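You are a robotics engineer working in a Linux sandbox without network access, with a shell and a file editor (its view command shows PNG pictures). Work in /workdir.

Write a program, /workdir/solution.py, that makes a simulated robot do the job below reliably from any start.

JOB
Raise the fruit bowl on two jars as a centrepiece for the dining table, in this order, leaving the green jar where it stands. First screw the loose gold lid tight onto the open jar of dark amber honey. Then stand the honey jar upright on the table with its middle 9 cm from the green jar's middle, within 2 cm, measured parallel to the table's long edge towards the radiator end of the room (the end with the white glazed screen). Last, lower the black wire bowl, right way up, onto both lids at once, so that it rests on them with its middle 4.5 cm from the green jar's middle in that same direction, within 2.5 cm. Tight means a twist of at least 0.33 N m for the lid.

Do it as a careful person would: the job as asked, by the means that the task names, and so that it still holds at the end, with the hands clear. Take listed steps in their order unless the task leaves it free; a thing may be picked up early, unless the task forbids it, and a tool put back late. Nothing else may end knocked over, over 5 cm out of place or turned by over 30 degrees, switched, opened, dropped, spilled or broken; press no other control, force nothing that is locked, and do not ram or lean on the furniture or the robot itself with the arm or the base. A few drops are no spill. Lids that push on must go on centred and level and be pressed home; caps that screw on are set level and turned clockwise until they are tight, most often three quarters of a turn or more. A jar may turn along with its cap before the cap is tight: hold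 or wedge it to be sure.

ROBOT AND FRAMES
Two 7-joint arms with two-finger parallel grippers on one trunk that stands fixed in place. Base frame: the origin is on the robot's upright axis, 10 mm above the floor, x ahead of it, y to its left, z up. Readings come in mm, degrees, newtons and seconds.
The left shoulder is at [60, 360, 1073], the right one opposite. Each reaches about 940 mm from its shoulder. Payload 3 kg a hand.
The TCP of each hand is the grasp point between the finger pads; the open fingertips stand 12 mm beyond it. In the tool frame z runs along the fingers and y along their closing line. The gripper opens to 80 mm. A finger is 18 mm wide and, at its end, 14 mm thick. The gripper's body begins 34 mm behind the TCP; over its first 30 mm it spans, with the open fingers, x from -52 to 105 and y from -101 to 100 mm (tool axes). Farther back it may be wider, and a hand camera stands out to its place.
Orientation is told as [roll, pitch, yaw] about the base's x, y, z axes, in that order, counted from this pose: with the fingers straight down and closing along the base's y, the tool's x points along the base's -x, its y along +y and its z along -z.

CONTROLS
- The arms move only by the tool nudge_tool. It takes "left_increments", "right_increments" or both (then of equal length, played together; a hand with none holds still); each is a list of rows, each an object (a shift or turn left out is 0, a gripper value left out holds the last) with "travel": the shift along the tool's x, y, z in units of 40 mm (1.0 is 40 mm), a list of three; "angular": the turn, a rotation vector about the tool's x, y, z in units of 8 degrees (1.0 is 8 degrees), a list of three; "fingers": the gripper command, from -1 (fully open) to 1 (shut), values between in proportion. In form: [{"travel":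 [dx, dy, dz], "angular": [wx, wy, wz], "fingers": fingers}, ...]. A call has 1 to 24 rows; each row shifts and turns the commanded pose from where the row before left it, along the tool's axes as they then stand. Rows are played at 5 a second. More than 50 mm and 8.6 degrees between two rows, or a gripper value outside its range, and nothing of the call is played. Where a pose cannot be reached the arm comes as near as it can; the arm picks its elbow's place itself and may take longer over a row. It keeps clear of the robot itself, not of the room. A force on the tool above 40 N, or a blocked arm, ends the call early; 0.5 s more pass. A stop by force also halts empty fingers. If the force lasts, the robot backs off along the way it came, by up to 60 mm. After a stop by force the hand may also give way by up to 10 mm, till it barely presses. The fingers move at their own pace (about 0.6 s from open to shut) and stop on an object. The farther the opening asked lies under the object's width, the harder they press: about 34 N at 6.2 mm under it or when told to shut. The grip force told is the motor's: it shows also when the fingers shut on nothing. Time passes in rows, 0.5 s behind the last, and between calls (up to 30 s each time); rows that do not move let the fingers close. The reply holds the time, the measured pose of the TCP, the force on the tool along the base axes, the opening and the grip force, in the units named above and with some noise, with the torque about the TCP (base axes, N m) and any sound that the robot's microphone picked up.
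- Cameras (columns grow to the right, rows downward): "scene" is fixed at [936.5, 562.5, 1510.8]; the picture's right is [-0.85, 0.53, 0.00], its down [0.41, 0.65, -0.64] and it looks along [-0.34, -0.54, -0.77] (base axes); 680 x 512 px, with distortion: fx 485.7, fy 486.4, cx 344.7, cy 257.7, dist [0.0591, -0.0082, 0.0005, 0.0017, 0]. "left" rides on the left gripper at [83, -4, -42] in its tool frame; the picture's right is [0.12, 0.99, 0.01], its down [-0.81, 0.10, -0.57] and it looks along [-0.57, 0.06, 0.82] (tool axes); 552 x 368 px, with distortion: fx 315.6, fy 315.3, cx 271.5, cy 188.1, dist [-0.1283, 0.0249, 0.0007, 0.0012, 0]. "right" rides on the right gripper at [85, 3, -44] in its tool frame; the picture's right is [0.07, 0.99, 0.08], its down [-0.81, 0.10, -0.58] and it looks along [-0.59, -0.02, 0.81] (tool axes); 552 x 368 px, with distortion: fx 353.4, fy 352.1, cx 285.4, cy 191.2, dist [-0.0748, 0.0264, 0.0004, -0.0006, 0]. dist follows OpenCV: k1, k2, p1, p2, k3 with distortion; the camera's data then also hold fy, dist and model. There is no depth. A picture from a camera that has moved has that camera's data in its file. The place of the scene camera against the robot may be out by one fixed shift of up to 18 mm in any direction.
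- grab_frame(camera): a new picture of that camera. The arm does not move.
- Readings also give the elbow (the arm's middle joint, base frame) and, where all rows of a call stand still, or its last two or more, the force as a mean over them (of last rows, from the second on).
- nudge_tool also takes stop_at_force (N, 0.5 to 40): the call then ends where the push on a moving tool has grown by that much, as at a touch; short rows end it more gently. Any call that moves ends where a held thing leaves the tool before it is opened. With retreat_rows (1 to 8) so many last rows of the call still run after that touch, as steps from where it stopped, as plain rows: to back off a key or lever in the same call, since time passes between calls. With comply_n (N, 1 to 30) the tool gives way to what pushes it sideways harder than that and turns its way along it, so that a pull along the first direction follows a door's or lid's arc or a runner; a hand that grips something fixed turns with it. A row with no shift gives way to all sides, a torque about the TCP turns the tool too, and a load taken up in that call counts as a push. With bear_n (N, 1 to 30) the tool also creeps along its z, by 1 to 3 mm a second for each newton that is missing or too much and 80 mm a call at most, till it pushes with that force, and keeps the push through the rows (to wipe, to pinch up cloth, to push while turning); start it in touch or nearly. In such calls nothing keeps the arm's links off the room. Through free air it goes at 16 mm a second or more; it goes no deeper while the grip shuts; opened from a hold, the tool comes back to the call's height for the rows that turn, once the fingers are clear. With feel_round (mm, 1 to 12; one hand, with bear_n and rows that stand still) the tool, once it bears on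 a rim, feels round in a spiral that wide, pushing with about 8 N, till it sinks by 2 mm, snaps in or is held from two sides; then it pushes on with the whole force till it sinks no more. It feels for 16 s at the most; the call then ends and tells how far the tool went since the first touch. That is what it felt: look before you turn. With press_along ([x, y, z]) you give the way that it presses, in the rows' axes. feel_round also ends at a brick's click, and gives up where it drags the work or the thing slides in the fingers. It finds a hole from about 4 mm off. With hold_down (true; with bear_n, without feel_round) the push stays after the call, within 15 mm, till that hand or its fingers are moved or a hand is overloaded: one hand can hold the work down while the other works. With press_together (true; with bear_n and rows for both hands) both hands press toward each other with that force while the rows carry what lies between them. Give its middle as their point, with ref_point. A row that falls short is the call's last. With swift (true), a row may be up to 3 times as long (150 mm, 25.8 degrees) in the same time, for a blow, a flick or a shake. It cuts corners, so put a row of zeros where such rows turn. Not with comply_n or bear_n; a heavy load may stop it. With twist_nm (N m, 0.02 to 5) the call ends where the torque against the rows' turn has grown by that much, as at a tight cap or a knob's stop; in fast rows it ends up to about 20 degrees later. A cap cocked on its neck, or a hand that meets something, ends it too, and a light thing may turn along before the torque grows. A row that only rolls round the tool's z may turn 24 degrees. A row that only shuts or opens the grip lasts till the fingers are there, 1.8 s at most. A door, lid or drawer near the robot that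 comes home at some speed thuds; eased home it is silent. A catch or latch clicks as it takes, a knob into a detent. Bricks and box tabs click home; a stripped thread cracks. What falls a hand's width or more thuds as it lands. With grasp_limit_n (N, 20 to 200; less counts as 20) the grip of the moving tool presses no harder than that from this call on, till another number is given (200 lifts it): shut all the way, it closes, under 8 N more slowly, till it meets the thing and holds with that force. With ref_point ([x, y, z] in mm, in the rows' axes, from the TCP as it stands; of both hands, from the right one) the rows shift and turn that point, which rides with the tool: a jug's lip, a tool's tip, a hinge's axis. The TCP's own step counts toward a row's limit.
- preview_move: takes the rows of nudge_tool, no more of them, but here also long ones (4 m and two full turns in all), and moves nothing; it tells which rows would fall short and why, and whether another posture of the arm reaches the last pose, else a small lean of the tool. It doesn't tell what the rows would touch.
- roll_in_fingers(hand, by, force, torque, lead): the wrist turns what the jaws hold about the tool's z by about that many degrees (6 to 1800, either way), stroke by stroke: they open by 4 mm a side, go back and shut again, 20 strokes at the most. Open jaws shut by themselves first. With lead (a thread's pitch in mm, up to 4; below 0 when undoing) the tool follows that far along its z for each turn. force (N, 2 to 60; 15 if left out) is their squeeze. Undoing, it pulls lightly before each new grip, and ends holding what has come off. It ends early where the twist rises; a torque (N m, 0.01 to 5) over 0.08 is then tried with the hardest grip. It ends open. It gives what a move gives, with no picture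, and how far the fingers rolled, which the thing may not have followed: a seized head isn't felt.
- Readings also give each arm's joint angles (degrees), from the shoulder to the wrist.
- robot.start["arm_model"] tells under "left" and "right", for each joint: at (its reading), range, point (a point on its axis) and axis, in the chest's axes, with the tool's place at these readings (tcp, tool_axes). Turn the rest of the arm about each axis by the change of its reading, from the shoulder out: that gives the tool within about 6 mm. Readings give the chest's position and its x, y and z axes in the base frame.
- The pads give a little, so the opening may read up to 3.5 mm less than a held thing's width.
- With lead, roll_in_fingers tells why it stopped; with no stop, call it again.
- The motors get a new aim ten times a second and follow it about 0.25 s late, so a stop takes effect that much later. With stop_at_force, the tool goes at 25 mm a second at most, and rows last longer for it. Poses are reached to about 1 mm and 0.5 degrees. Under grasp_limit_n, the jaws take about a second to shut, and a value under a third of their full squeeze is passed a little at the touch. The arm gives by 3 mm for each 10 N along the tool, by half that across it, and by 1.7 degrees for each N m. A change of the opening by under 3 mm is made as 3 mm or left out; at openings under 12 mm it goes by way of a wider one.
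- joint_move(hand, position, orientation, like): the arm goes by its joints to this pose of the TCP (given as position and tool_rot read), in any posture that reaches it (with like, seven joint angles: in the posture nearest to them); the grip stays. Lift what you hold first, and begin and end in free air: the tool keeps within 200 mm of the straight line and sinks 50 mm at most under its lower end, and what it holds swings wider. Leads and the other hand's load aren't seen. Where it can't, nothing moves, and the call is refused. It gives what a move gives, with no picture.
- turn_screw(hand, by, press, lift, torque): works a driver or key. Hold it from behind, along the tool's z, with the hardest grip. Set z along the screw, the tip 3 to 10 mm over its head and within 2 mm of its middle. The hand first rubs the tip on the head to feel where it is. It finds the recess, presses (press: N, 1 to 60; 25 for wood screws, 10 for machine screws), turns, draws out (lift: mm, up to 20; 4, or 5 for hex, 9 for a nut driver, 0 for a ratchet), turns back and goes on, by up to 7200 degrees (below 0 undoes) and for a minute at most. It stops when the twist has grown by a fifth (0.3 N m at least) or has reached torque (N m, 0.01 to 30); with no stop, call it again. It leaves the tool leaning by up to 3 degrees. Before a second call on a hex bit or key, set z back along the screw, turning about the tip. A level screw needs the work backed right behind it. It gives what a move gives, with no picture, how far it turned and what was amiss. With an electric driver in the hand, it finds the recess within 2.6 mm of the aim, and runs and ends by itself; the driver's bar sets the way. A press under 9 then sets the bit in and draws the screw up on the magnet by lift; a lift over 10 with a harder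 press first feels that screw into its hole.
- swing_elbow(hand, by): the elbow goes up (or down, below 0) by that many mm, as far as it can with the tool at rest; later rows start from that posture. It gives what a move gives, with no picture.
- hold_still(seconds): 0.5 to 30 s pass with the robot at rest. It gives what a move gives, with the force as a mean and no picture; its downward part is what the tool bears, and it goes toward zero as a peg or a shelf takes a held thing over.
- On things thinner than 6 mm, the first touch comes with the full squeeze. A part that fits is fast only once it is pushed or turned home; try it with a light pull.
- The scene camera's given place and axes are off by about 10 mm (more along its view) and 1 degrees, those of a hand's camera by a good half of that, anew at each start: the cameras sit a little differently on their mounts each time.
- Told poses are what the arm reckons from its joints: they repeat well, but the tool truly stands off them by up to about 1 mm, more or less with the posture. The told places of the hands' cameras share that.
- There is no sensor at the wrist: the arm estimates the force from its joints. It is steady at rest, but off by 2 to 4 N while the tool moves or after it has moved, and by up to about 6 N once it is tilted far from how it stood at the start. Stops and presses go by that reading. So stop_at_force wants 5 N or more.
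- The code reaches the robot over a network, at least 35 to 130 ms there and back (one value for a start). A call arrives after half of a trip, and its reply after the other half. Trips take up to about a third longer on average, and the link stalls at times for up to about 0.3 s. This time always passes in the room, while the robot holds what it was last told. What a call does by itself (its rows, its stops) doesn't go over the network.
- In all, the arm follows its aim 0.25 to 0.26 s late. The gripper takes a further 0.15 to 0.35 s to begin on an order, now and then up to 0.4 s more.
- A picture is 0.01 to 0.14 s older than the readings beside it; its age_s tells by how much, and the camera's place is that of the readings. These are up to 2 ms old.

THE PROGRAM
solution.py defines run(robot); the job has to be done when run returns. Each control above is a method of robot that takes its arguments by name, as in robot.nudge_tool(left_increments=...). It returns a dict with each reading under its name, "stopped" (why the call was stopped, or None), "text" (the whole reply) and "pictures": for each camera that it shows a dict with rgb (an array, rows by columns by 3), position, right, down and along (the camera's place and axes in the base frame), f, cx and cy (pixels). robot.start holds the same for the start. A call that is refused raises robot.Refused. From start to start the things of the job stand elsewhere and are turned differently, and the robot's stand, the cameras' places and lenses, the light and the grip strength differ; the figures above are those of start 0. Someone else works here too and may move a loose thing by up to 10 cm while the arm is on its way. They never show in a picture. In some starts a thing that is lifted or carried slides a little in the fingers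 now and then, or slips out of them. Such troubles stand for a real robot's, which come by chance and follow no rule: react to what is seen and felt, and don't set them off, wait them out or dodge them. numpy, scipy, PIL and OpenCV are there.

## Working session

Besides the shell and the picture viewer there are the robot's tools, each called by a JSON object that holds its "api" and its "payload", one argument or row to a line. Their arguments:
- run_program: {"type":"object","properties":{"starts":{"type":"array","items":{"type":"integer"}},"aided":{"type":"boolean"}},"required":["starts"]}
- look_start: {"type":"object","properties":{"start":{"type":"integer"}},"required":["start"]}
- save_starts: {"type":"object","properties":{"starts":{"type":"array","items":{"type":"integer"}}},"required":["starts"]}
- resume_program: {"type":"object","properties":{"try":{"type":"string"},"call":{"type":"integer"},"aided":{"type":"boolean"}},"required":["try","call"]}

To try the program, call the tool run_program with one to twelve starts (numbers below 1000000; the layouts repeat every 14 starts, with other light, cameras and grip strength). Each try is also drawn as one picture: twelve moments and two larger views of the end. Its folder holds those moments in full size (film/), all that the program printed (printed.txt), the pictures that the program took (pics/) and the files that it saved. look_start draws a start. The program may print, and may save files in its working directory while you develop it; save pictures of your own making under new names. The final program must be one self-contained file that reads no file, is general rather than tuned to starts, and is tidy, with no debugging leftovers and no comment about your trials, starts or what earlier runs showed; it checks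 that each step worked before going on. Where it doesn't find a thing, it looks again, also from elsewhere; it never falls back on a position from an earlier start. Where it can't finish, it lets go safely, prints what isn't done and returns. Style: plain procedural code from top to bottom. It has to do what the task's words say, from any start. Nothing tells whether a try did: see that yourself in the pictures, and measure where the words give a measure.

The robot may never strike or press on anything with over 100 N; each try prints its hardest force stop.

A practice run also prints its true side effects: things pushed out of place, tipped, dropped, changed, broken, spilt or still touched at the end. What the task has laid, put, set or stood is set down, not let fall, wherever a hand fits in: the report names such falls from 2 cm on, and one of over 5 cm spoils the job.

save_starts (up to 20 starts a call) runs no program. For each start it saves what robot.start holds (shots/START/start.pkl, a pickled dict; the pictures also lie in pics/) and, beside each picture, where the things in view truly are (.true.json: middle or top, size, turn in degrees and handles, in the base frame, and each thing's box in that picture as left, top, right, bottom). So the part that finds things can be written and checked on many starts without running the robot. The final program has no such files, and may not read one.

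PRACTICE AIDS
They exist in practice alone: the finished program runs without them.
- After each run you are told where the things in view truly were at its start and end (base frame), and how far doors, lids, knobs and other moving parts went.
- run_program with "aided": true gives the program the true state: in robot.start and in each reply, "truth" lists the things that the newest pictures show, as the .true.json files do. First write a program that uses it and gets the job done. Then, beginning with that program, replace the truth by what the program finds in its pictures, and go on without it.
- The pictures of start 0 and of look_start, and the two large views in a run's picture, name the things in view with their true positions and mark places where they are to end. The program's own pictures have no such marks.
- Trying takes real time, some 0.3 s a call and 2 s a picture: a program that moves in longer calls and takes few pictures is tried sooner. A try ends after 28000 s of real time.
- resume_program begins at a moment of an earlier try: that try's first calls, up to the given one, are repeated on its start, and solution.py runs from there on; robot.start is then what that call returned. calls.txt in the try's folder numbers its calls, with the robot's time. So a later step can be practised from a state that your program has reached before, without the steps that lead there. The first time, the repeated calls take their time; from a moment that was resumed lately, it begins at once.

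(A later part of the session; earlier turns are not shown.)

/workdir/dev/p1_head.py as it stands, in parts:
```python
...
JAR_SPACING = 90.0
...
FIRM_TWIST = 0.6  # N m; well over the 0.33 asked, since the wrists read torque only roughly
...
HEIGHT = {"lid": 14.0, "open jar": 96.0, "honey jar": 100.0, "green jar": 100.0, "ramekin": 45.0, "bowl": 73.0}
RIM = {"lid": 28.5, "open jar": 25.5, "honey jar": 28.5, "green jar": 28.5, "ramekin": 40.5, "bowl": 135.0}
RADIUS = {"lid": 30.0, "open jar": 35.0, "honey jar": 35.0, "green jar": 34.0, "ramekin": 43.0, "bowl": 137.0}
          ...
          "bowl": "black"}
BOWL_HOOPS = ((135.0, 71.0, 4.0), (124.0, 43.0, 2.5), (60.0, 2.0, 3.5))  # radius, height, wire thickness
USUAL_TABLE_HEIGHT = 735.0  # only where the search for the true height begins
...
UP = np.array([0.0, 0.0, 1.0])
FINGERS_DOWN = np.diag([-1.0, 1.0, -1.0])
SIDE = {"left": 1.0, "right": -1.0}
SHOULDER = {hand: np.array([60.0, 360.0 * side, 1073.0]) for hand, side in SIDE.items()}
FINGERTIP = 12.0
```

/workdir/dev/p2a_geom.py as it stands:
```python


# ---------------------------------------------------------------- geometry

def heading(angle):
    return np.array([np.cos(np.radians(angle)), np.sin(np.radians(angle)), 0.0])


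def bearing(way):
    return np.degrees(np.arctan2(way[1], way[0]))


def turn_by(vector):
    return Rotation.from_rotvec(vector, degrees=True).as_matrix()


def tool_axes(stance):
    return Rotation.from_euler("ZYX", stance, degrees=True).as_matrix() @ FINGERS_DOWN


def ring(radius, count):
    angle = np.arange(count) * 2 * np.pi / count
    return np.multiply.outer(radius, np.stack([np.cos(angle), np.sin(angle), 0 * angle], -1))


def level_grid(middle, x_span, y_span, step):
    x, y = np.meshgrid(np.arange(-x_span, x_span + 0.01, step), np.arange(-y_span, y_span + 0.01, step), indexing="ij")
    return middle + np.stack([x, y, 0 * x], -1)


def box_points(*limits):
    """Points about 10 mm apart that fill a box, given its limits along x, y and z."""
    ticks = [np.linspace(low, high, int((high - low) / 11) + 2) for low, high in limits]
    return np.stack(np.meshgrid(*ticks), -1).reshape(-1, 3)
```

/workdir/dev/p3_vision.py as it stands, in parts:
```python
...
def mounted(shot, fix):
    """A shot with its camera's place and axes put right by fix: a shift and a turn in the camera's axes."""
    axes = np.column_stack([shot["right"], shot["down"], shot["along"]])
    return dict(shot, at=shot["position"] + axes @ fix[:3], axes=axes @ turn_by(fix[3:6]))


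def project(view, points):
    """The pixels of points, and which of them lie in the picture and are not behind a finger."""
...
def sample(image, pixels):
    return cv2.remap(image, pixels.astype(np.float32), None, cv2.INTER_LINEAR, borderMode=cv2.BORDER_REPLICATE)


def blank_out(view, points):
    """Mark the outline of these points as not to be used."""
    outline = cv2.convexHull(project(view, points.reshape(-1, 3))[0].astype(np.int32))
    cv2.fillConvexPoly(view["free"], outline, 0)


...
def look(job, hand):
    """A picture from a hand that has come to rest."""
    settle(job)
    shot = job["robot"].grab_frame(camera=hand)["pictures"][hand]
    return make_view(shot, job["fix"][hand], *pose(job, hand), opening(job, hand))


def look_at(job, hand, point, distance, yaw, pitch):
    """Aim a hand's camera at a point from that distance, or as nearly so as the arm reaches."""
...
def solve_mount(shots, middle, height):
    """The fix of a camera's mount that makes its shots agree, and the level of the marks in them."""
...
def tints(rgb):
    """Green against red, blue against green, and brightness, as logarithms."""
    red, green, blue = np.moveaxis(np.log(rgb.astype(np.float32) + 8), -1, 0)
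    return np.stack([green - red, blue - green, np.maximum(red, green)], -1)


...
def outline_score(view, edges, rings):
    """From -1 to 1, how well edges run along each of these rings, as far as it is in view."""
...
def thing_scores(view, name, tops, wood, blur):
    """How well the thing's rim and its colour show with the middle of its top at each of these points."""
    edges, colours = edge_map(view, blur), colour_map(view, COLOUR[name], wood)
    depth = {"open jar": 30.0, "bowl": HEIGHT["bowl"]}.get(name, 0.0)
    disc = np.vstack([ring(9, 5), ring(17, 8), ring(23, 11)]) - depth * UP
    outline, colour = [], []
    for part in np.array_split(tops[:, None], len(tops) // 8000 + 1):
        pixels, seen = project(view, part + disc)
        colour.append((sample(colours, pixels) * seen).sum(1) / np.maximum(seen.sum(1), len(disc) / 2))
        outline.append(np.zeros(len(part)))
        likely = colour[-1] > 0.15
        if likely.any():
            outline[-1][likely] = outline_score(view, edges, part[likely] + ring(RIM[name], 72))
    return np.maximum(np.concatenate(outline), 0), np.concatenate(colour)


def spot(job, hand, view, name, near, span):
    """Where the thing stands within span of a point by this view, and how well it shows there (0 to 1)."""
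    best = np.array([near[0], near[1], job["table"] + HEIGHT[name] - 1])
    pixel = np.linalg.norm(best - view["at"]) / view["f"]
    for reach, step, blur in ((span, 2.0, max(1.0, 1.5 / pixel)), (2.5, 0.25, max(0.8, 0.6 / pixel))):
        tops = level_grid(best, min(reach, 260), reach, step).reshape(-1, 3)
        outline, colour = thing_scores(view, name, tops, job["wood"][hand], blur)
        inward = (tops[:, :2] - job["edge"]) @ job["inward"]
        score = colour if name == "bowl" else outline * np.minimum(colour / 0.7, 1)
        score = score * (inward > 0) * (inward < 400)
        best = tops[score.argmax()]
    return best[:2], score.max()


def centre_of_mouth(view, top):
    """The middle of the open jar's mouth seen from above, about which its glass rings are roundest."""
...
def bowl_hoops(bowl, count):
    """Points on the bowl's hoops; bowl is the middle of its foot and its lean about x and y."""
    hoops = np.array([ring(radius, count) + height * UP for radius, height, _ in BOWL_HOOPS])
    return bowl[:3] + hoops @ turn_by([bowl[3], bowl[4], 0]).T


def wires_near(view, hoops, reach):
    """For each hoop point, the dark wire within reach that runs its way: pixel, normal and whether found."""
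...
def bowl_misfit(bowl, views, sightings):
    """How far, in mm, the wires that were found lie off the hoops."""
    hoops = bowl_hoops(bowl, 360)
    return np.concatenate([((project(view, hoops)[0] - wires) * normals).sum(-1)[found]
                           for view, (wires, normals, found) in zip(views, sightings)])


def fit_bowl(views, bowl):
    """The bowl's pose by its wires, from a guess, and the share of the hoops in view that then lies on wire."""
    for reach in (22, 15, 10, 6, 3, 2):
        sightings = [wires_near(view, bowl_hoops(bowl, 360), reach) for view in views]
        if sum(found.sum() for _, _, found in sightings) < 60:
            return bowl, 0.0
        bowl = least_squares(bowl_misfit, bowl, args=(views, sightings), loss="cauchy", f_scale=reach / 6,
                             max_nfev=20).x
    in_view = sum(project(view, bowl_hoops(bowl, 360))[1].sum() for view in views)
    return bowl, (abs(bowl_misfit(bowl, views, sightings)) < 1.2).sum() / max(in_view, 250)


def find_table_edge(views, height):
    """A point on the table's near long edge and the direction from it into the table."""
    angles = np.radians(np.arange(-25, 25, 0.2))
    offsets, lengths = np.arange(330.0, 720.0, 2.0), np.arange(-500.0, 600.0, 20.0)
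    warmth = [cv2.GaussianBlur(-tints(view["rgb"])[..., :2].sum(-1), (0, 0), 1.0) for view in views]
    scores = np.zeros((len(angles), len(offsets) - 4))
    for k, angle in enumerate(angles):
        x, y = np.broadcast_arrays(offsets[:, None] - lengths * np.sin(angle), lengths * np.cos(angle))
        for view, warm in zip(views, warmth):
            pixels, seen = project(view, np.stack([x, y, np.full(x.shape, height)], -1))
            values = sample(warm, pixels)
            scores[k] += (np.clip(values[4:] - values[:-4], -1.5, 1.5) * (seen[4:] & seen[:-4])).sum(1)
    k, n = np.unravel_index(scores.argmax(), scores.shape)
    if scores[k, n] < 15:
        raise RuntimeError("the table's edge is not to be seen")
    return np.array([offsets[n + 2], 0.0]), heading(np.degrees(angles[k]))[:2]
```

```bash
cd /workdir; python3 - <<'EOF'
s=open('dev/p1_head.py').read()
s=s.replace("((135.0, 71.0, 4.0), (124.0, 43.0, 2.5), (60.0, 2.0, 3.5))","((134.5, 72.5, 4.0), (120.7, 34.5, 2.5), (59.4, 0.5, 3.5))")
s=s.replace(', "ramekin": 40.5, "bowl": 135.0}',', "ramekin": 40.5}')
s+='''HAND_BOXES = (((-18, 18), (-101, 101), (-55, -34)), ((-25, 25), (-103, 103), (-80, -55)),
              ((-32, 32), (-103, 103), (-100, -80)), ((-52, -20), (-16, 16), (-82, -34)),
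              ((30, 70), (-8, 8), (-95, -65)), ((68, 112), (-20, 20), (-85, -36)),
              ((-45, 45), (-45, 45), (-220, -100)))  # limits along the tool's x, y and z
SIDE_GRIP_POSTURE = [80, 44, -23, 114, -109, 63, -17]  # left arm across the front, fingers level, camera on top
OVERHEAD = 120.0  # over the table, this clears all that stands on its bare part
'''
open('dev/p1_head.py','w').write(s)
s=open('dev/p3_vision.py').read()
s=s.replace('''            outline[-1][likely] = outline_score(view, edges, part[likely] + ring(RIM[name], 72))
''','''            outline[-1][likely] = sign * outline_score(view, edges, part[likely] + rim)
''')
s=s.replace('''    outline, colour = [], []
''','''    # The bowl is told by its spokes, which cross a ring where the others' rims run along it.
    rim, sign = (ring(88, 72) - 64 * UP, -1) if name == "bowl" else (ring(RIM[name], 72), 1)
    outline, colour = [], []
''')
s=s.replace('''        score = colour if name == "bowl" else outline * np.minimum(colour / 0.7, 1)
        score = score * (inward > 0) * (inward < 400)
''','''        score = outline * np.minimum(colour / 0.7, 1) * (inward > 0) * (inward < 400)
''')
s=s.replace('job["table"] + HEIGHT[name] - 1]','job["table"] + job["height"][name] - 1]')
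s=s.replace('bowl is the middle of its foot and its lean about x and y.','bowl is the middle of its foot, its lean about x and y, and its scale.')
s=s.replace('return bowl[:3] + hoops @','return bowl[:3] + bowl[5] * hoops @')
a=s.index('def fit_bowl'); b=s.index('def find_table_edge')
s=s[:a]+'''def fit_bowl(views, guess, slack):
    """The bowl's pose by its wires, about slack from the guess, and the share of its hoops that lies on wire."""
    bowl = guess
    for reach in (22, 15, 10, 6, 3, 2):
        sightings = [wires_near(view, bowl_hoops(bowl, 360), reach) for view in views]
        bowl = least_squares(lambda trial: np.r_[bowl_misfit(trial, views, sightings), (trial - guess) / slack],
                             bowl, bounds=(guess - slack, guess + slack), x_scale=slack, loss="cauchy",
                             f_scale=reach / 6, max_nfev=25).x
    in_view = sum(project(view, bowl_hoops(bowl, 360))[1].sum() for view in views)
    return bowl, (abs(bowl_misfit(bowl, views, sightings)) < 1.2).sum() / max(in_view, 250)


'''+s[b:]
open('dev/p3_vision.py','w').write(s)
EOF
cat > dev/p2b_arms.py <<'EOF'


def within_reach(hand, position, stance):
    """Whether the wrist, 207 behind the TCP and 88 to one side, comes near enough to the shoulder."""
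    fingers = tool_axes(stance)[:, 2]
    way = position - 207 * fingers - SHOULDER[hand]
    along = way @ fingers
    return np.hypot(along, np.linalg.norm(way - along * fingers) - 88) < 700


def hand_points(stance, gap):
    """Points that fill a hand opened by gap, from its TCP, in the base's axes."""
    finger = np.vstack([box_points((-9, 9), (gap / 2, gap / 2 + 14), (-8, FINGERTIP)),
                        box_points((-11, 11), (gap / 2, gap / 2 + 26), (-34, -12))])
    return np.vstack([finger, finger * [1, -1, 1]] + [box_points(*box) for box in HAND_BOXES]) @ tool_axes(stance).T


def room_for(job, points, but):
    """The least distance from these points to any of the things but one."""
    room = np.inf
    for name, place in job["place"].items():
        if name != but:
            beside = np.linalg.norm(points[..., :2] - place, axis=-1) - RADIUS[name]
            room = min(room, np.maximum(beside, points[..., 2] - job["table"] - job["height"][name]).min())
    return room


def above(job, place, height):
    return np.array([place[0], place[1], job["table"] + height])


# ---------------------------------------------------------------- arms

def pose(job, hand):
    reading = job["reading"]
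    return np.array(reading[hand + "_position"], float), tool_axes(reading[hand + "_tool_rot"][::-1])


def opening(job, hand):
    return job["reading"][hand + "_gripper_width"]


def wound_yaw(job, hand):
    """The hand's yaw, on the turn that the wrist's joints stand on."""
    position, axes = pose(job, hand)
    joints = job["reading"][hand + "_joint angles"]
    rough = bearing(position - SHOULDER[hand]) + SIDE[hand] * (joints[6] + 0.8 * joints[4])
    return rough + (bearing(axes[:, 1]) - 90 - rough + 180) % 360 - 180


def settle(job, seconds=0.5):
    job["reading"] = job["robot"].hold_still(seconds=seconds)


def play(job, hand, rows, **options):
    """Play rows on one hand; gives why they were stopped, or None."""
    for first in range(0, len(rows), 24):
        job["reading"] = job["robot"].nudge_tool(**{hand + "_increments": rows[first:first + 24]}, **options)
        if job["reading"]["stopped"]:
            break
    return job["reading"]["stopped"]


def rows_to(job, hand, goal, stance, step):
    """Rows along the straight line to a pose; without a stance the hand does not turn."""
    position, axes = pose(job, hand)
    spin, swing = 0.0, np.zeros(3)
    if stance is not None:
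        spin = stance[0] - wound_yaw(job, hand)
        swing = Rotation.from_matrix(axes.T @ turn_by(-spin * UP) @ tool_axes(stance)).as_rotvec(degrees=True)
    count = int(max(np.linalg.norm(goal - position) / step, (abs(spin) + np.linalg.norm(swing)) / 8)) + 1
    frames = [turn_by(part * spin * UP) @ axes @ turn_by(part * swing) for part in np.linspace(0, 1, count + 1)]
    return [{"travel": ((goal - position) @ before / count / 40).tolist(),
             "angular": (Rotation.from_matrix(before.T @ after).as_rotvec(degrees=True) / 8).tolist()}
            for before, after in zip(frames, frames[1:])]


def move(job, hand, goal, stance=None, step=40.0, within=3.0, **options):
    """Go straight to a pose, and correct what is missing there."""
    for _ in range(3):
        stopped = play(job, hand, rows_to(job, hand, goal, stance, step), **options)
        if stopped:
            raise RuntimeError(stopped)
        missing = np.linalg.norm(pose(job, hand)[0] - goal)
        if missing <= within:
            return
    if missing > 6:
        raise RuntimeError(f"the {hand} hand falls {missing:.0f} mm short")


def travel(job, hand, goal, stance, step=40.0):
    """Go to a pose over the top of the things on the table."""
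    position = pose(job, hand)[0]
    stances = (job["reading"][hand + "_tool_rot"][::-1], stance)
    clear = job["table"] + OVERHEAD - min(hand_points(each, 80)[:, 2].min() for each in stances)
    if position[2] < clear - 4:
        move(job, hand, np.r_[position[:2], clear], step=min(step, 25))
    move(job, hand, np.r_[goal[:2], max(goal[2], clear)], stance, step)
    if goal[2] < clear - 1:
        move(job, hand, goal, stance, min(step, 20))


def park(job, hand):
    travel(job, hand, np.array([480.0, 520 * SIDE[hand], 1070.0]), (0, 0, 0))


def set_fingers(job, hand, gap):
    """Open the fingers to a gap, or shut them with 0; gives the opening that they reach."""
    play(job, hand, [{"fingers": float(np.clip(1 - gap / 40, -1, 1))}])
    settle(job)
    return opening(job, hand)


def push_force(job, hand):
    return job["reading"].get(hand + "_mean force", job["reading"][hand + "_wrist_force"])[2]


def press(job, hand, floor):
    """Creep down until the tool bears lightly on something; gives its height then."""
    for _ in range(8):
        before = pose(job, hand)[0][2]
        stopped = play(job, hand, [{}] * 4, bear_n=8)
        height = pose(job, hand)[0][2]
        if stopped or height < floor:
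            break
        if before - height < 0.6 and push_force(job, hand) > 3:
            return height
    raise RuntimeError(stopped or f"the {hand} hand feels nothing to bear on")


def ease_off(job, hand, force):
    """Take back what the arm gave under a downward push."""
    play(job, hand, [{"travel": [0, 0, -0.3 * force / 40]}])


def feel_height(job, hand, place, expected, stance):
    """The height of a level surface, by a touch with the shut fingers."""
    travel(job, hand, np.r_[place, expected + FINGERTIP + 30], stance)
    set_fingers(job, hand, 0)
    move(job, hand, np.r_[place, expected + FINGERTIP + 9], stance, 10)
    height = press(job, hand, expected + FINGERTIP - 12) - FINGERTIP
    move(job, hand, np.r_[place, height + FINGERTIP + 25], stance, 10, within=6)
    set_fingers(job, hand, 80)
    return height
EOF
cat > dev/p4_steps.py <<'EOF'


# ---------------------------------------------------------------- looking round

def overview(job, hand, y, x=690.0):
    return look_at(job, hand, np.array([x, y, job["table"]]), 460, 0, 10)


def calibrate(job, hand, y):
    """Find how a hand's camera truly sits from several views of the runner's edge; gives that edge's level."""
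    middle = np.array([job["edge"][0] + 250, y, job["table"]])
    views = []
    for yaw, pitch, distance in ((0, 10, 430), (55, 0, 300), (0, -12, 340), (-65, 0, 290), (-110, 25, 270),
                                 (-175, 35, 330)):
        views.append(look_at(job, hand, middle, distance, yaw * SIDE[hand], pitch))
        if "bowl" in job["place"]:
            foot = above(job, job["place"]["bowl"], 0)
            blank_out(views[-1], foot + np.array([ring(110, 24), ring(150, 24) + HEIGHT["bowl"] * UP]))
    job["fix"][hand], level = solve_mount(views, middle, job["table"] + RUNNER_EDGE)
    return level


def survey(job):
    """Find the table, set both hand cameras right and note where everything stands."""
    shots = []
    park(job, "left")
    for hand, y in (("left", 380), ("right", -60), ("right", -330)):
        shots.append((hand, overview(job, hand, y)))
    job["edge"], job["inward"] = find_table_edge([view for _, view in shots], job["table"])
    for hand, view in shots:
        pixels, seen = project(view, level_grid([job["edge"][0] + 150, view["at"][1], job["table"]], 70, 330, 5))
        job["wood"][hand] = np.median(tints(sample(view["rgb"], pixels))[seen], axis=0)
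    note_places(job, shots, ["bowl"])

    job["table"] = calibrate(job, "right", -300) - RUNNER_EDGE
    park(job, "right")
    bowl_y = job["place"].get("bowl", (0, 0))[1]
    calibrate(job, "left", bowl_y - 250 if bowl_y > 350 else bowl_y + 250)
    park(job, "left")

    shots = [(hand, mounted(view, job["fix"][hand])) for hand, view in shots]
    job["edge"], job["inward"] = find_table_edge([view for _, view in shots], job["table"])
    note_places(job, shots, ["lid", "open jar", "green jar", "ramekin", "bowl"])
    for name in ("green jar", "open jar", "lid"):
        if name not in job["place"]:
            search(job, "right", name)


def note_places(job, shots, names):
    for name in names:
        sightings = [spot(job, hand, view, name, [job["edge"][0] + 200, view["at"][1]], 380) for hand, view in shots]
        place, score = max(sightings, key=lambda sighting: sighting[1])
        if score > LEAST_SCORE[name]:
            job["place"][name] = place


def search(job, hand, name):
    """Look for a thing all along the table, from high up."""
    for x, y in ((700, 200), (700, 0), (700, 450), (800, 300), (800, 80), (600, 300), (600, 0)):
        view = overview(job, hand, y * SIDE[hand], x)
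        place, score = spot(job, hand, view, name, [job["edge"][0] + 200, view["at"][1]], 380)
        if score > LEAST_SCORE[name]:
            job["place"][name] = place
            return
    raise RuntimeError(f"the {name} is nowhere to be seen")


def look_around(job, names):
    """Bring the places of the things round the jars up to date."""
    note_places(job, [("right", overview(job, "right", -130))], names)


def look_down_on(job, name):
    """Measure a thing's place with the right hand's camera over it."""
    for yaw in (150, 100, 190, 150):
        place = job["place"][name]
        top = above(job, place, job["height"][name])
        view = look_at(job, "right", top, 255 - job["height"][name], yaw, 30)
        found, score = spot(job, "right", view, name, place, 130)
        if score < LEAST_SCORE[name]:
            search(job, "right", name)
            continue
        job["place"][name] = found
        if np.linalg.norm(found - place) < 15:
            if name == "open jar":
                job["place"][name] = centre_of_mouth(view, np.r_[found, top[2] - 3])
            return job["place"][name]
    raise RuntimeError(f"the {name} does not show clearly from above")


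def still_there(job, name):
    """Whether the right hand's camera, as it stands, sees the thing where it was last measured."""
    place, score = spot(job, "right", look(job, "right"), name, job["place"][name], 110)
    if score < LEAST_SCORE[name]:
        return False
    if np.linalg.norm(place - job["place"][name]) > 6:
        job["place"][name] = place
        return False
    return True


# ---------------------------------------------------------------- moving the lid or the jar about

def choose_grip(job, name, places, leans):
    """The right hand's best stance for holding a thing by the lid at each of these places, or None."""
    options = []
    for lean in leans:
        for yaw in range(-80, 215, 5):
            stance = (yaw, lean, 0)
            points = [grip_point(job, name, place, lean) for place in places]
            if all(within_reach("right", point + rise * UP, stance) for point in points for rise in (0, 60)):
                hand = hand_points(stance, 80)
                room = min(room_for(job, point + hand, name) for point in points)
                if room > 3:
                    options.append((min(room, 25) - 0.4 * abs(lean) - 0.02 * abs(yaw - 150), stance))
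    return max(options)[1] if options else None


def grip_point(job, name, place, lean):
    """Where the TCP goes to take the lid, with the fingertips just short of its lower edge."""
    tips = FINGERTIP * np.cos(np.radians(lean)) + 9 * abs(np.sin(np.radians(lean)))
    return above(job, place, tips + 1.2 if name == "lid" else job["height"][name] - 3)


def take(job, name, stance):
    """Close the right hand on the lid, loose or on the jar; gives the TCP's place."""
    point = grip_point(job, name, job["place"][name], stance[1])
    if opening(job, "right") < 78:
        set_fingers(job, "right", 80)
    travel(job, "right", point + 55 * UP, stance)
    if not still_there(job, name):
        raise RuntimeError(f"the {name} is no longer where it was")
    move(job, "right", point + 20 * UP, stance, 12, within=1.0)
    move(job, "right", point, stance, 4, within=0.6, stop_at_force=12)
    if abs(set_fingers(job, "right", 0) - LID_IN_JAWS) > 5:
        raise RuntimeError(f"the fingers have missed the {name}")
    return point


def set_down(job, hand, point):
    """Lower what a hand holds until it stands, let go and draw the hand away."""
    play(job, hand, rows_to(job, hand, point - 0.7 * UP, None, 2.5), stop_at_force=9)
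    job["put back"].pop(hand, None)
    set_fingers(job, hand, 80)
    move(job, hand, pose(job, hand)[0] + 40 * UP, step=12, within=6)


def low_route(job, name, goal, stance):
    """The shortest way to a place, straight or with one bend, that keeps thing and hand off the others."""
    start = job["place"][name]
    hand = hand_points(stance, LID_IN_JAWS)[::2] + grip_point(job, name, (0, 0), stance[1]) + LOW_CARRY * UP
    load = np.vstack([hand, ring(RADIUS[name], 24) + job["table"] * UP])
    wanted = min([12] + [room_for(job, load + [*end, 0], name) - 1 for end in (start, goal)])
    bends = [(start + goal) / 2] + list(level_grid([*(start + goal) / 2, 0], 240, 240, 20).reshape(-1, 3)[:, :2])
    for bend in sorted(bends, key=lambda via: np.linalg.norm(via - start) + np.linalg.norm(via - goal)):
        way = np.vstack([np.linspace(bend, start, 15), np.linspace(bend, goal, 15)])
        if ((bend - job["edge"]) @ job["inward"] > 45 and within_reach("right", above(job, bend, 60), stance)
                and all(room_for(job, load + [*place, 0], name) >= wanted for place in way)):
            return [bend, goal]
    raise RuntimeError(f"there is no free way for the {name}")


def shift(job, name, goal):
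    """Carry the loose lid or the capped jar to another place, just clear of the table."""
    stance = choose_grip(job, name, [job["place"][name], goal], (0, -10, 10, -20, 20, 30))
    if stance is None:
        raise RuntimeError(f"the hand has no room to take the {name}")
    route = low_route(job, name, goal, stance)
    point = take(job, name, stance)
    job["put back"]["right"] = (None, point[2])
    move(job, "right", point + LOW_CARRY * UP, stance, 5)
    for place in route:
        move(job, "right", np.r_[place, point[2] + LOW_CARRY], stance, 14, within=1.5)
    set_down(job, "right", np.r_[goal, point[2]])
    job["place"][name] = goal


def table_spots(job, near):
    """Places on the table's bare front part, the nearest first."""
    along = radiator_way(job)
    spots = [job["edge"] + inward * job["inward"] + length * along
             for inward in range(70, 211, 20) for length in range(-80, 401, 20)]
    return sorted(spots, key=lambda place: np.linalg.norm(place - near))


def radiator_way(job):
    """Along the table's long edge; to one who faces the table and the wall, the radiator end is on the right."""
    return np.array([job["inward"][1], -job["inward"][0]])


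# ---------------------------------------------------------------- step 1: the lid

def feel_table(job):
    stance = (90, 0, 0)
    for place in table_spots(job, job["place"]["lid"]):
        point = above(job, place, FINGERTIP)
        if within_reach("right", point, stance) and room_for(job, point + hand_points(stance, 80), None) > 25:
            job["table"] = feel_height(job, "right", place, job["table"], stance)
            return
    raise RuntimeError("there is no free spot to feel the table on")


def pick_up_lid(job):
    """Take the lid with upright fingers, after drawing it into the open if it lies hemmed in."""
    stance = choose_grip(job, "lid", [look_down_on(job, "lid")], (0,))
    if stance is None:
        roomy = [place for place in table_spots(job, job["place"]["lid"])
                 if room_for(job, above(job, place, 0), "lid") > 85 and within_reach("right", above(job, place, -20), (0, 0, 0))]
        if not roomy:
            raise RuntimeError("there is no free spot for the lid")
        shift(job, "lid", roomy[0])
        stance = choose_grip(job, "lid", [look_down_on(job, "lid")], (0,))
    if stance is None:
        raise RuntimeError("the hand has no room to take the lid")
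    point = take(job, "lid", stance)
    job["put back"]["right"] = ((point[:2], stance), point[2])
    return stance


def drop_onto_neck(job, stance, rim):
    """Find the jar's rim with the lid, then its neck; gives whether the lid has sunk onto the thread."""
    place = job["place"]["open jar"]
    aside = place + 8 * tool_axes(stance)[:2, 1]
    move(job, "right", np.r_[aside, rim + 10], stance, 10)
    rim = press(job, "right", rim - 10)
    move(job, "right", np.r_[aside, rim + 6], stance, 5, within=5)
    move(job, "right", np.r_[place, rim + 3], stance, 4, within=0.5)
    if press(job, "right", rim - 14) > rim - 4:
        play(job, "right", [{}] * 10, bear_n=8, feel_round=6)
    return opening(job, "right") > LID_IN_JAWS - 5 and pose(job, "right")[0][2] < rim - 4


def seat_lid(job):
    look_around(job, ["lid", "open jar", "green jar"])
    look_down_on(job, "open jar")
    stance = pick_up_lid(job)
    rim = pose(job, "right")[0][2] + job["height"]["open jar"]
    for _ in range(3):
        travel(job, "right", np.r_[job["place"]["open jar"], rim + 40], stance, 25)
        if still_there(job, "open jar") and drop_onto_neck(job, stance, rim):
            break
        look_down_on(job, "open jar")
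    else:
        raise RuntimeError("the lid does not sink onto the jar's neck")
    del job["put back"]["right"], job["place"]["lid"], job["place"]["open jar"]
    job["place"]["honey jar"] = pose(job, "right")[0][:2]
    job["height"]["honey jar"] = pose(job, "right")[0][2] - job["table"] + 1
    ease_off(job, "right", 8)
    set_fingers(job, "right", 80)


def feel_lid_height(job):
    place = look_down_on(job, "honey jar")
    top = feel_height(job, "right", place, job["table"] + job["height"]["honey jar"], (150, 0, 0))
    job["height"]["honey jar"] = top - job["table"]
    return top


def run_lid_down(job):
    """Turn the lid down its thread, pressing so that the table keeps the jar from turning along."""
    job.setdefault("loose top", feel_lid_height(job))
    start = bearing(job["place"]["honey jar"] - SHOULDER["right"][:2]) + 190
    take(job, "honey jar", (start, 0, 0))
    stopped = play(job, "right", [{}] * 6 + [{"angular": [0, 0, 1]}] * 37, bear_n=14)
    ease_off(job, "right", 0 if stopped else 14)
    set_fingers(job, "right", 80)
    if job["loose top"] - feel_lid_height(job) < 1.2:
        raise RuntimeError("the lid has not gone down its thread")


def twist_plan(job, place):
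    """Stances for the left hand on the jar's body and the right on its lid, leaning apart; None if cramped."""
    way = bearing(place - SHOULDER["left"][:2]) + 40
    hold = (way - 180, 87, 0)
    body, cap = above(job, place, HOLD_HEIGHT), above(job, place, job["height"]["honey jar"] - 4)
    if not within_reach("left", body, hold) or (place - job["edge"]) @ job["inward"] < 38:
        return None
    if any(room_for(job, body - back * heading(way) + hand_points(hold, 80), "honey jar") < 15 for back in (6, 60, 120)):
        return None
    for yaw in (way + 172, way + 195, way + 215):
        stances = [(yaw - turned, -35, 0) for turned in (0, TWIST_STROKE / 2, TWIST_STROKE)]
        if all(within_reach("right", cap, each) and room_for(job, cap + hand_points(each, 80), "honey jar") > 12
               for each in stances):
            return hold, stances[0]
    return None


def change_posture(job, hand, position, stance, like):
    orientation = Rotation.from_euler("ZYX", stance, degrees=True).as_euler("xyz", degrees=True)
    job["reading"] = job["robot"].joint_move(hand=hand, position=position.tolist(), orientation=orientation.tolist(),
                                             like=like)
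    if job["reading"]["stopped"]:
        raise RuntimeError(job["reading"]["stopped"])


def turning_place(job):
    """Free air in front of the table, where the left hand changes between upright and level."""
    return above(job, (job["edge"][0] - 80, 60), 260)


def hold_jar(job, hold):
    """Close the left hand on the jar's body from the robot's side of the table."""
    fingers = tool_axes(hold)[:, 2] * [1, 1, 0]
    park(job, "right")
    travel(job, "left", turning_place(job), (-60, 0, 0))
    change_posture(job, "left", turning_place(job), (-160, 87, 0), SIDE_GRIP_POSTURE)
    planned = job["place"]["honey jar"]
    move(job, "left", above(job, planned, 200) - 110 * fingers, hold)
    if np.linalg.norm(look_down_on(job, "honey jar") - planned) > 8:
        raise RuntimeError("the honey jar is no longer where it was")
    body = above(job, job["place"]["honey jar"], HOLD_HEIGHT)
    move(job, "left", body - 110 * fingers + 15 * UP, hold, 25)
    move(job, "left", body - 60 * fingers, hold, 15, within=1.0)
    if not still_there(job, "honey jar"):
        raise RuntimeError("the honey jar is no longer where it was")
    move(job, "left", body - 6 * fingers, hold, 10, within=1.5)
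    if abs(set_fingers(job, "left", 0) - 2 * RADIUS["honey jar"]) > 7:
        raise RuntimeError("the left hand has missed the jar")


def release_jar(job):
    """Open the left hand, draw it back and stand it upright again."""
    set_fingers(job, "left", 80)
    position, axes = pose(job, "left")
    if position[2] < job["table"] + 150:
        back = position - 70 * axes[:, 2]
        move(job, "left", back, step=15)
        move(job, "left", above(job, back, 200))
    park(job, "right")
    move(job, "left", turning_place(job), (-160, 87, 0))
    change_posture(job, "left", turning_place(job), (-60, 0, 0), job["robot"].start["left_joint angles"])
    park(job, "left")


def twist_between_hands(job):
    """The torque about the upright that passes from the right hand to the left, by both wrists."""
    twists = []
    for _ in range(2):
        settle(job)
        twists.append((job["reading"]["right_wrist_torque"][2] - job["reading"]["left_wrist_torque"][2]) / 2)
    return np.mean(twists)


def twist_stroke(job, stance):
    """Turn the lid clockwise until it resists firmly or the stroke ends; gives the greatest twist."""
    cap = above(job, job["place"]["honey jar"], job["height"]["honey jar"] - 4)
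    move(job, "right", cap, stance, 8, within=0.8)
    if abs(set_fingers(job, "right", 0) - LID_IN_JAWS) > 5:
        raise RuntimeError("the fingers have missed the lid")
    slack, greatest = twist_between_hands(job), 0.0
    clockwise = {"angular": (-UP @ tool_axes(stance) / 8 * 1.5).tolist()}
    for _ in range(TWIST_STROKE // 3):
        stopped = play(job, "right", [clockwise] * 2)
        if stopped:
            raise RuntimeError(stopped)
        greatest = max(greatest, twist_between_hands(job) - slack)
        if greatest > 1.4 * FIRM_TWIST:
            break
    set_fingers(job, "right", 80)
    return greatest


def tighten_lid(job):
    look_around(job, ["green jar", "bowl"])
    place = look_down_on(job, "honey jar")
    plan = twist_plan(job, place)
    if plan is None:
        place = next((each for each in table_spots(job, place) if twist_plan(job, each)), None)
        if place is None:
            raise RuntimeError("there is no room for both hands at the jar")
        plan = twist_plan(job, place)
        shift(job, "honey jar", place)
    hold, stance = plan
    hold_jar(job, hold)
    over = above(job, look_down_on(job, "honey jar"), 230)
    move(job, "right", over, stance)
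    move(job, "right", over - 100 * UP, stance, 20)
    for _ in range(8):
        twist = twist_stroke(job, stance)
        if twist >= FIRM_TWIST:
            break
    move(job, "right", over, step=15)
    release_jar(job)
    if twist < FIRM_TWIST:
        raise RuntimeError("the lid does not come tight")
    print(f"The lid is tight: it took a twist of about {twist:.1f} N m.")


# ---------------------------------------------------------------- step 2: the honey jar

def stand_honey_jar(job):
    look_around(job, ["green jar", "honey jar", "bowl"])
    for _ in range(4):
        goal = look_down_on(job, "green jar") + JAR_SPACING * radiator_way(job)
        miss = np.linalg.norm(look_down_on(job, "honey jar") - goal)
        if miss < 7:
            print(f"The honey jar stands {miss:.0f} mm from its place.")
            return
        shift(job, "honey jar", goal)
    raise RuntimeError("the honey jar does not stay in its place")


# ---------------------------------------------------------------- step 3: the bowl

def measure_bowl(views, guess, slack):
    """The bowl's pose near a guess; the fit is begun from several sides if it does not take at once."""
    best, share = guess, 0.0
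    for aside in [np.zeros(3), *ring(20, 6), 18 * UP, -18 * UP]:
        bowl, found = fit_bowl(views, guess + [*aside, 0, 0, 0], np.array(slack))
        if found > share:
            best, share = bowl, found
        if share > 0.75:
            break
    if share < 0.55:
        raise RuntimeError("the bowl does not show where it should be")
    return best


def find_bowl(job):
    """The pose of the bowl on the table, by the left hand's camera over it."""
    for yaw in (-120, -170, -80):
        if "bowl" not in job["place"]:
            search(job, "left", "bowl")
        place = job["place"].pop("bowl")
        view = look_at(job, "left", above(job, place, 35), 360, yaw, 25)
        found, score = spot(job, "left", view, "bowl", place, 150)
        if score > LEAST_SCORE["bowl"]:
            job["place"]["bowl"] = found
            if np.linalg.norm(found - place) < 50:
                return measure_bowl([view], np.r_[above(job, found, 0.5), 0, 0, 1], (60, 60, 1, 6, 6, 0.1))
    raise RuntimeError("the bowl does not show clearly from above")


def take_bowl(job, side):
    """Grip the bowl's wall under the rim, on the side with that bearing; gives the bowl's pose and the stance."""
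    bowl = find_bowl(job)
    stance = (side - 270, 0, BOWL_WALL_LEAN)
    fingers = tool_axes(stance)[:, 2]
    wall = bowl[:3] + turn_by([*bowl[3:5], 0]) @ (bowl[5] * (129 * heading(side) + 73 * UP) - 21 * UP)
    if room_for(job, wall + hand_points(stance, 50), "bowl") < 8:
        raise RuntimeError("the hand has no room at the bowl")
    set_fingers(job, "left", 50)
    travel(job, "left", wall - 75 * fingers, stance)
    seen = measure_bowl([look(job, "left")], bowl, (60, 60, 3, 3, 3, 0.001))
    job["place"]["bowl"] = seen[:2]
    if np.linalg.norm(seen[:2] - bowl[:2]) > 8:
        raise RuntimeError("the bowl is no longer where it was")
    move(job, "left", wall, stance, 5, within=1.5, stop_at_force=12)
    if not 1.5 < set_fingers(job, "left", 0) < 12:
        raise RuntimeError("the fingers have missed the bowl's wall")
    job["put back"]["left"] = ((wall[:2], stance), wall[2])
    return bowl, stance


def carry_bowl(job, bowl, foot, step):
    """Level the bowl and bring its foot to a point; gives the pose it should then have."""
    position, axes = pose(job, "left")
    level = turn_by([*bowl[3:5], 0]).T
    stance = Rotation.from_matrix(level @ axes @ FINGERS_DOWN).as_euler("ZYX", degrees=True)
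    stance[0] += 360 * round((wound_yaw(job, "left") - stance[0]) / 360)
    move(job, "left", foot + level @ (position - bowl[:3]), stance, step, within=1.5)
    if opening(job, "left") < 1.5:
        raise RuntimeError("the bowl has left the fingers")
    return np.r_[foot, 0, 0, bowl[5]]


def rest_bowl(job):
    stand_honey_jar(job)
    goal = (job["place"]["green jar"] + job["place"]["honey jar"]) / 2
    lids = job["height"]["honey jar"] + 0.5
    loose = (60, 60, 50, 25, 25, 0.001)
    park(job, "right")
    bowl, stance = take_bowl(job, bearing(SHOULDER["left"][:2] - goal) % 360)
    bowl = measure_bowl([look(job, "left")], bowl, loose)
    for height in (15, lids + 35):
        bowl = carry_bowl(job, bowl, above(job, bowl, height), 12)
        bowl = measure_bowl([look(job, "left")], bowl, loose)
    bowl = carry_bowl(job, bowl, above(job, goal, lids + 35), 20)
    for height, step in ((lids + 10, 5), (lids - 1.5, 2)):
        bowl = measure_bowl([look(job, "left")], bowl, loose)
        bowl = carry_bowl(job, bowl, above(job, goal, height), step)
    bowl = measure_bowl([look(job, "left")], bowl, loose)
    del job["put back"]["left"]
    set_fingers(job, "left", 40)
    position, axes = pose(job, "left")
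    move(job, "left", position - 70 * axes[:, 2], step=10)
    bowl = measure_bowl([look(job, "left")], bowl, loose)
    park(job, "left")
    bowl = measure_bowl([look_at(job, "right", bowl[:3] + 35 * UP, 330, 120, 15)], bowl, loose)
    park(job, "right")
    print(bowl, goal, lids + job["table"])


# ---------------------------------------------------------------- the whole job

def let_go(job):
    """Set down whatever is carried, open both hands and bring them clear of the table."""
    settle(job)
    for hand in ("right", "left"):
        origin, height = job["put back"].pop(hand, (None, None))
        if height is not None and opening(job, hand) > 1.5:
            if origin is not None:
                travel(job, hand, np.r_[origin[0], max(pose(job, hand)[0][2], height + 20)], origin[1], 20)
            set_down(job, hand, np.r_[pose(job, hand)[0][:2], height])
        position, axes = pose(job, hand)
        if axes[2, 2] > -0.3:
            release_jar(job)
            continue
        set_fingers(job, hand, 80)
        move(job, hand, np.r_[position[:2], max(position[2], job["table"] + 230)], step=15, within=10)
    park(job, "left")


def attempt(job, step):
    """Do a step, beginning it afresh when something goes wrong; gives whether it got done."""
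    for _ in range(6):
        try:
            step(job)
            return True
        except (RuntimeError, job["robot"].Refused) as trouble:
            print(f"{step.__name__}: {trouble}")
        try:
            let_go(job)
        except (RuntimeError, job["robot"].Refused) as trouble:
            print(f"letting go: {trouble}")
    return False


def run(robot):
    job = {"robot": robot, "reading": robot.start, "table": USUAL_TABLE_HEIGHT, "height": dict(HEIGHT),
           "place": {}, "put back": {}, "wood": {}, "mount": {}, "fix": {hand: np.zeros(6) for hand in SIDE}}
    for hand in SIDE:
        position, axes = pose(job, hand)
        shot = robot.start["pictures"][hand]
        job["mount"][hand] = ((shot["position"] - position) @ axes, shot["along"] @ axes)
    parts = (("screwing the lid tight", (survey, feel_table, seat_lid, run_lid_down, tighten_lid)),
             ("standing the honey jar by the green jar", (stand_honey_jar,)),
             ("resting the bowl on both lids", (rest_bowl,)))
    for number, (_, steps) in enumerate(parts):
        for step in steps:
            if not attempt(job, step):
                print("Not done: " + "; ".join(name for name, _ in parts[number:]) + ".")
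                return
    print("The centrepiece stands.")
EOF
cat >> dev/p1_head.py <<'EOF'
LEAST_SCORE = {"lid": 0.4, "open jar": 0.25, "honey jar": 0.4, "green jar": 0.5, "ramekin": 0.65, "bowl": 0.12}
RUNNER_EDGE = 4.0  # the runner's trimmed edge stands this high on the table
LID_IN_JAWS = 58.0
LOW_CARRY = 12.0
HOLD_HEIGHT = 58.0
TWIST_STROKE = 42
BOWL_WALL_LEAN = 18.0
EOF
cat > dev/hooks.py <<'EOF'


# ==== development hooks ====
import pickle as _pk, time as _tm
np.set_printoptions(precision=1, suppress=True, linewidth=200)
_D={'T':{},'views':[],'log':[]}
_TN={'lid':'lid','open jar':'honey jar','honey jar':'honey jar','green jar':'jar of pesto','ramekin':'ramekin','bowl':'wire fruit bowl'}
def _log(*a):
    _D['log'].append(' '.join(str(x) for x in (f"[{_D.get('n',0)} {_D.get('t',0):.0f}s]",)+a))
_print=print
def print(*a):
    _print(*a); _log('PRINT',*a)
def _tr(*names):
    return ' '.join(f"{n[:4]}{np.array(_D['T'][n]['centre']).astype(int)}t{_D['T'][n]['tilt']}y{_D['T'][n]['yaw']:.0f}" for n in names if n in _D['T'])
class _R:
    def __init__(s,r): s.r=r; s.start=r.start; s.Refused=r.Refused
    def __getattr__(s,k):
        def f(**kw):
            r=getattr(s.r,k)(**kw); _D['n']=_D.get('n',0)+1; _D['t']=r.get('time',_D.get('t',0))
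            for t in r.get('truth') or []: _D['T'][t['name']]=t
            ex=[l for l in r['text'].split('\n') if not l.startswith(('time:','left_','right_','chest','right joints allow','left joints allow','taken','stops so far'))]
            if ex: _log('  >>',k,ex)
            return r
        return f
def _wrap(name,after):
    g=globals(); f=g[name]
    def w(*a,**k):
        r=f(*a,**k); after(r,*a,**k); return r
    w.__name__=name; g[name]=w
def _a_look(v,job,hand):
    v['id']=len(_D['views']); _D['views'].append((hand,v,dict(_D['T']),_D['n'],pose(job,hand),opening(job,hand))); _D['job']=job
def _a_spot(r,job,hand,view,name,near,span):
    t=_D['T'].get(_TN[name])
    if span<300 or r[1]>LEAST_SCORE[name]: _log('spot',hand,'v%d'%view['id'],name,r[0],'%.2f'%r[1],'err',(r[0]-t['centre'][:2]) if t else '')
_wrap('look',_a_look); _wrap('spot',_a_spot)
_wrap('centre_of_mouth',lambda r,v,t:_log('mouth',r,_tr('honey jar')))
_wrap('solve_mount',lambda r,*a:_log('mount',r[0],'level %.1f'%r[1],_D['T'].get('dining table',{}).get('top')))
_wrap('find_table_edge',lambda r,*a:_log('edge',r[0],'%.1f'%bearing(r[1]),_D['T'].get('dining table',{}).get('yaw')))
_wrap('press',lambda r,job,h,f:_log('press',pose(job,h)[0],'F',push_force(job,h)))
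_wrap('take',lambda r,job,n,s:_log('take',n,r,s,opening(job,'right'),job['reading']['right_grasp_force']))
_wrap('drop_onto_neck',lambda r,job,*a:_log('neck',r,pose(job,'right')[0]))
_wrap('feel_lid_height',lambda r,job:_log('lidtop %.1f'%r,_tr('lid','honey jar')))
_wrap('twist_between_hands',lambda r,job:_D.setdefault('tw',[]).append(round(float(r),2)))
_wrap('twist_stroke',lambda r,job,s:_log('stroke %.2f'%r,np.array(s),_D.pop('tw')))
_wrap('fit_bowl',lambda r,vs,*a:_log('bowl','v%d'%vs[0]['id'],r[0][:5],'%.3f %.2f'%(r[0][5],r[1]),_tr('wire fruit bowl')))
_wrap('shift',lambda r,job,n,g:_log('shifted',n,g))
_wrap('stand_honey_jar',lambda r,job:_log('stood',_tr('lid','honey jar','jar of pesto')))
_run=run
def run(robot):
    try: _run(_R(robot))
    finally:
        open('log.txt','w').write('\n'.join(_D['log'])+'\n')
        j={k:v for k,v in _D.get('job',{}).items() if k not in('robot','reading')}
        _pk.dump(([(h,{k:(cv2.imencode('.png',x)[1] if k=='free' else x) for k,x in v.items() if k!='rgb'},*r) for h,v,*r in _D['views']],j),open('data.pkl','wb'))
EOF
cat > dev/build.sh <<'EOF'
#!/bin/bash
cd /workdir; cat dev/p1_head.py dev/p2a_geom.py dev/p2b_arms.py dev/p3_vision.py dev/p4_steps.py > solution.py
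[ "$1" = final ] || cat dev/hooks.py >> solution.py
python3 -m py_compile solution.py
EOF
chmod +x dev/build.sh; dev/build.sh; df -h . | tail -1
```

```text
/dev/vda        252G  1.9G   80G   3% /
```

{"api": "run_program", "payload": {
  "starts": [34],
  "aided": true
}}

```text
start 34: the program ran to its end; ended at 470 s after 273 calls; force stops 0; side effects: none; picture: runs/014_start34/film.png
truly, at the start (base frame, mm): honey jar middle [594.0, -171.0, 776.0], turned 81.0 degrees; dining table top [678.0, 87.0, 728.0], turned -178.0 degrees; wire fruit bowl middle [677.0, 404.0, 765.0], turned -174.0 degrees; ramekin middle [701.0, -389.0, 751.0], turned 137.0 degrees; lid middle [700.0, -182.0, 735.0], turned -178.0 degrees; jar of pesto middle [686.0, 39.0, 778.0], turned -178.0 degrees
truly, at the end (base frame, mm): honey jar middle [598.0, -172.0, 776.0], turned 36.0 degrees; dining table top [678.0, 87.0, 728.0], turned -178.0 degrees; wire fruit bowl middle [677.0, 404.0, 765.0], turned -174.0 degrees; ramekin middle [701.0, -389.0, 751.0], turned 137.0 degrees; lid middle [598.0, -172.0, 821.0], turned -112.0 degrees
tighten_lid: the right hand falls 37 mm short
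tighten_lid: the right hand falls 37 mm short
tighten_lid: it found no way there; nothing moved
tighten_lid: the right hand falls 32 mm short
tighten_lid: the right hand falls 36 mm short
tighten_lid: the right hand falls 31 mm short
Not done: screwing the lid tight; standing the honey jar by the green jar; resting the bowl on both lids.
```

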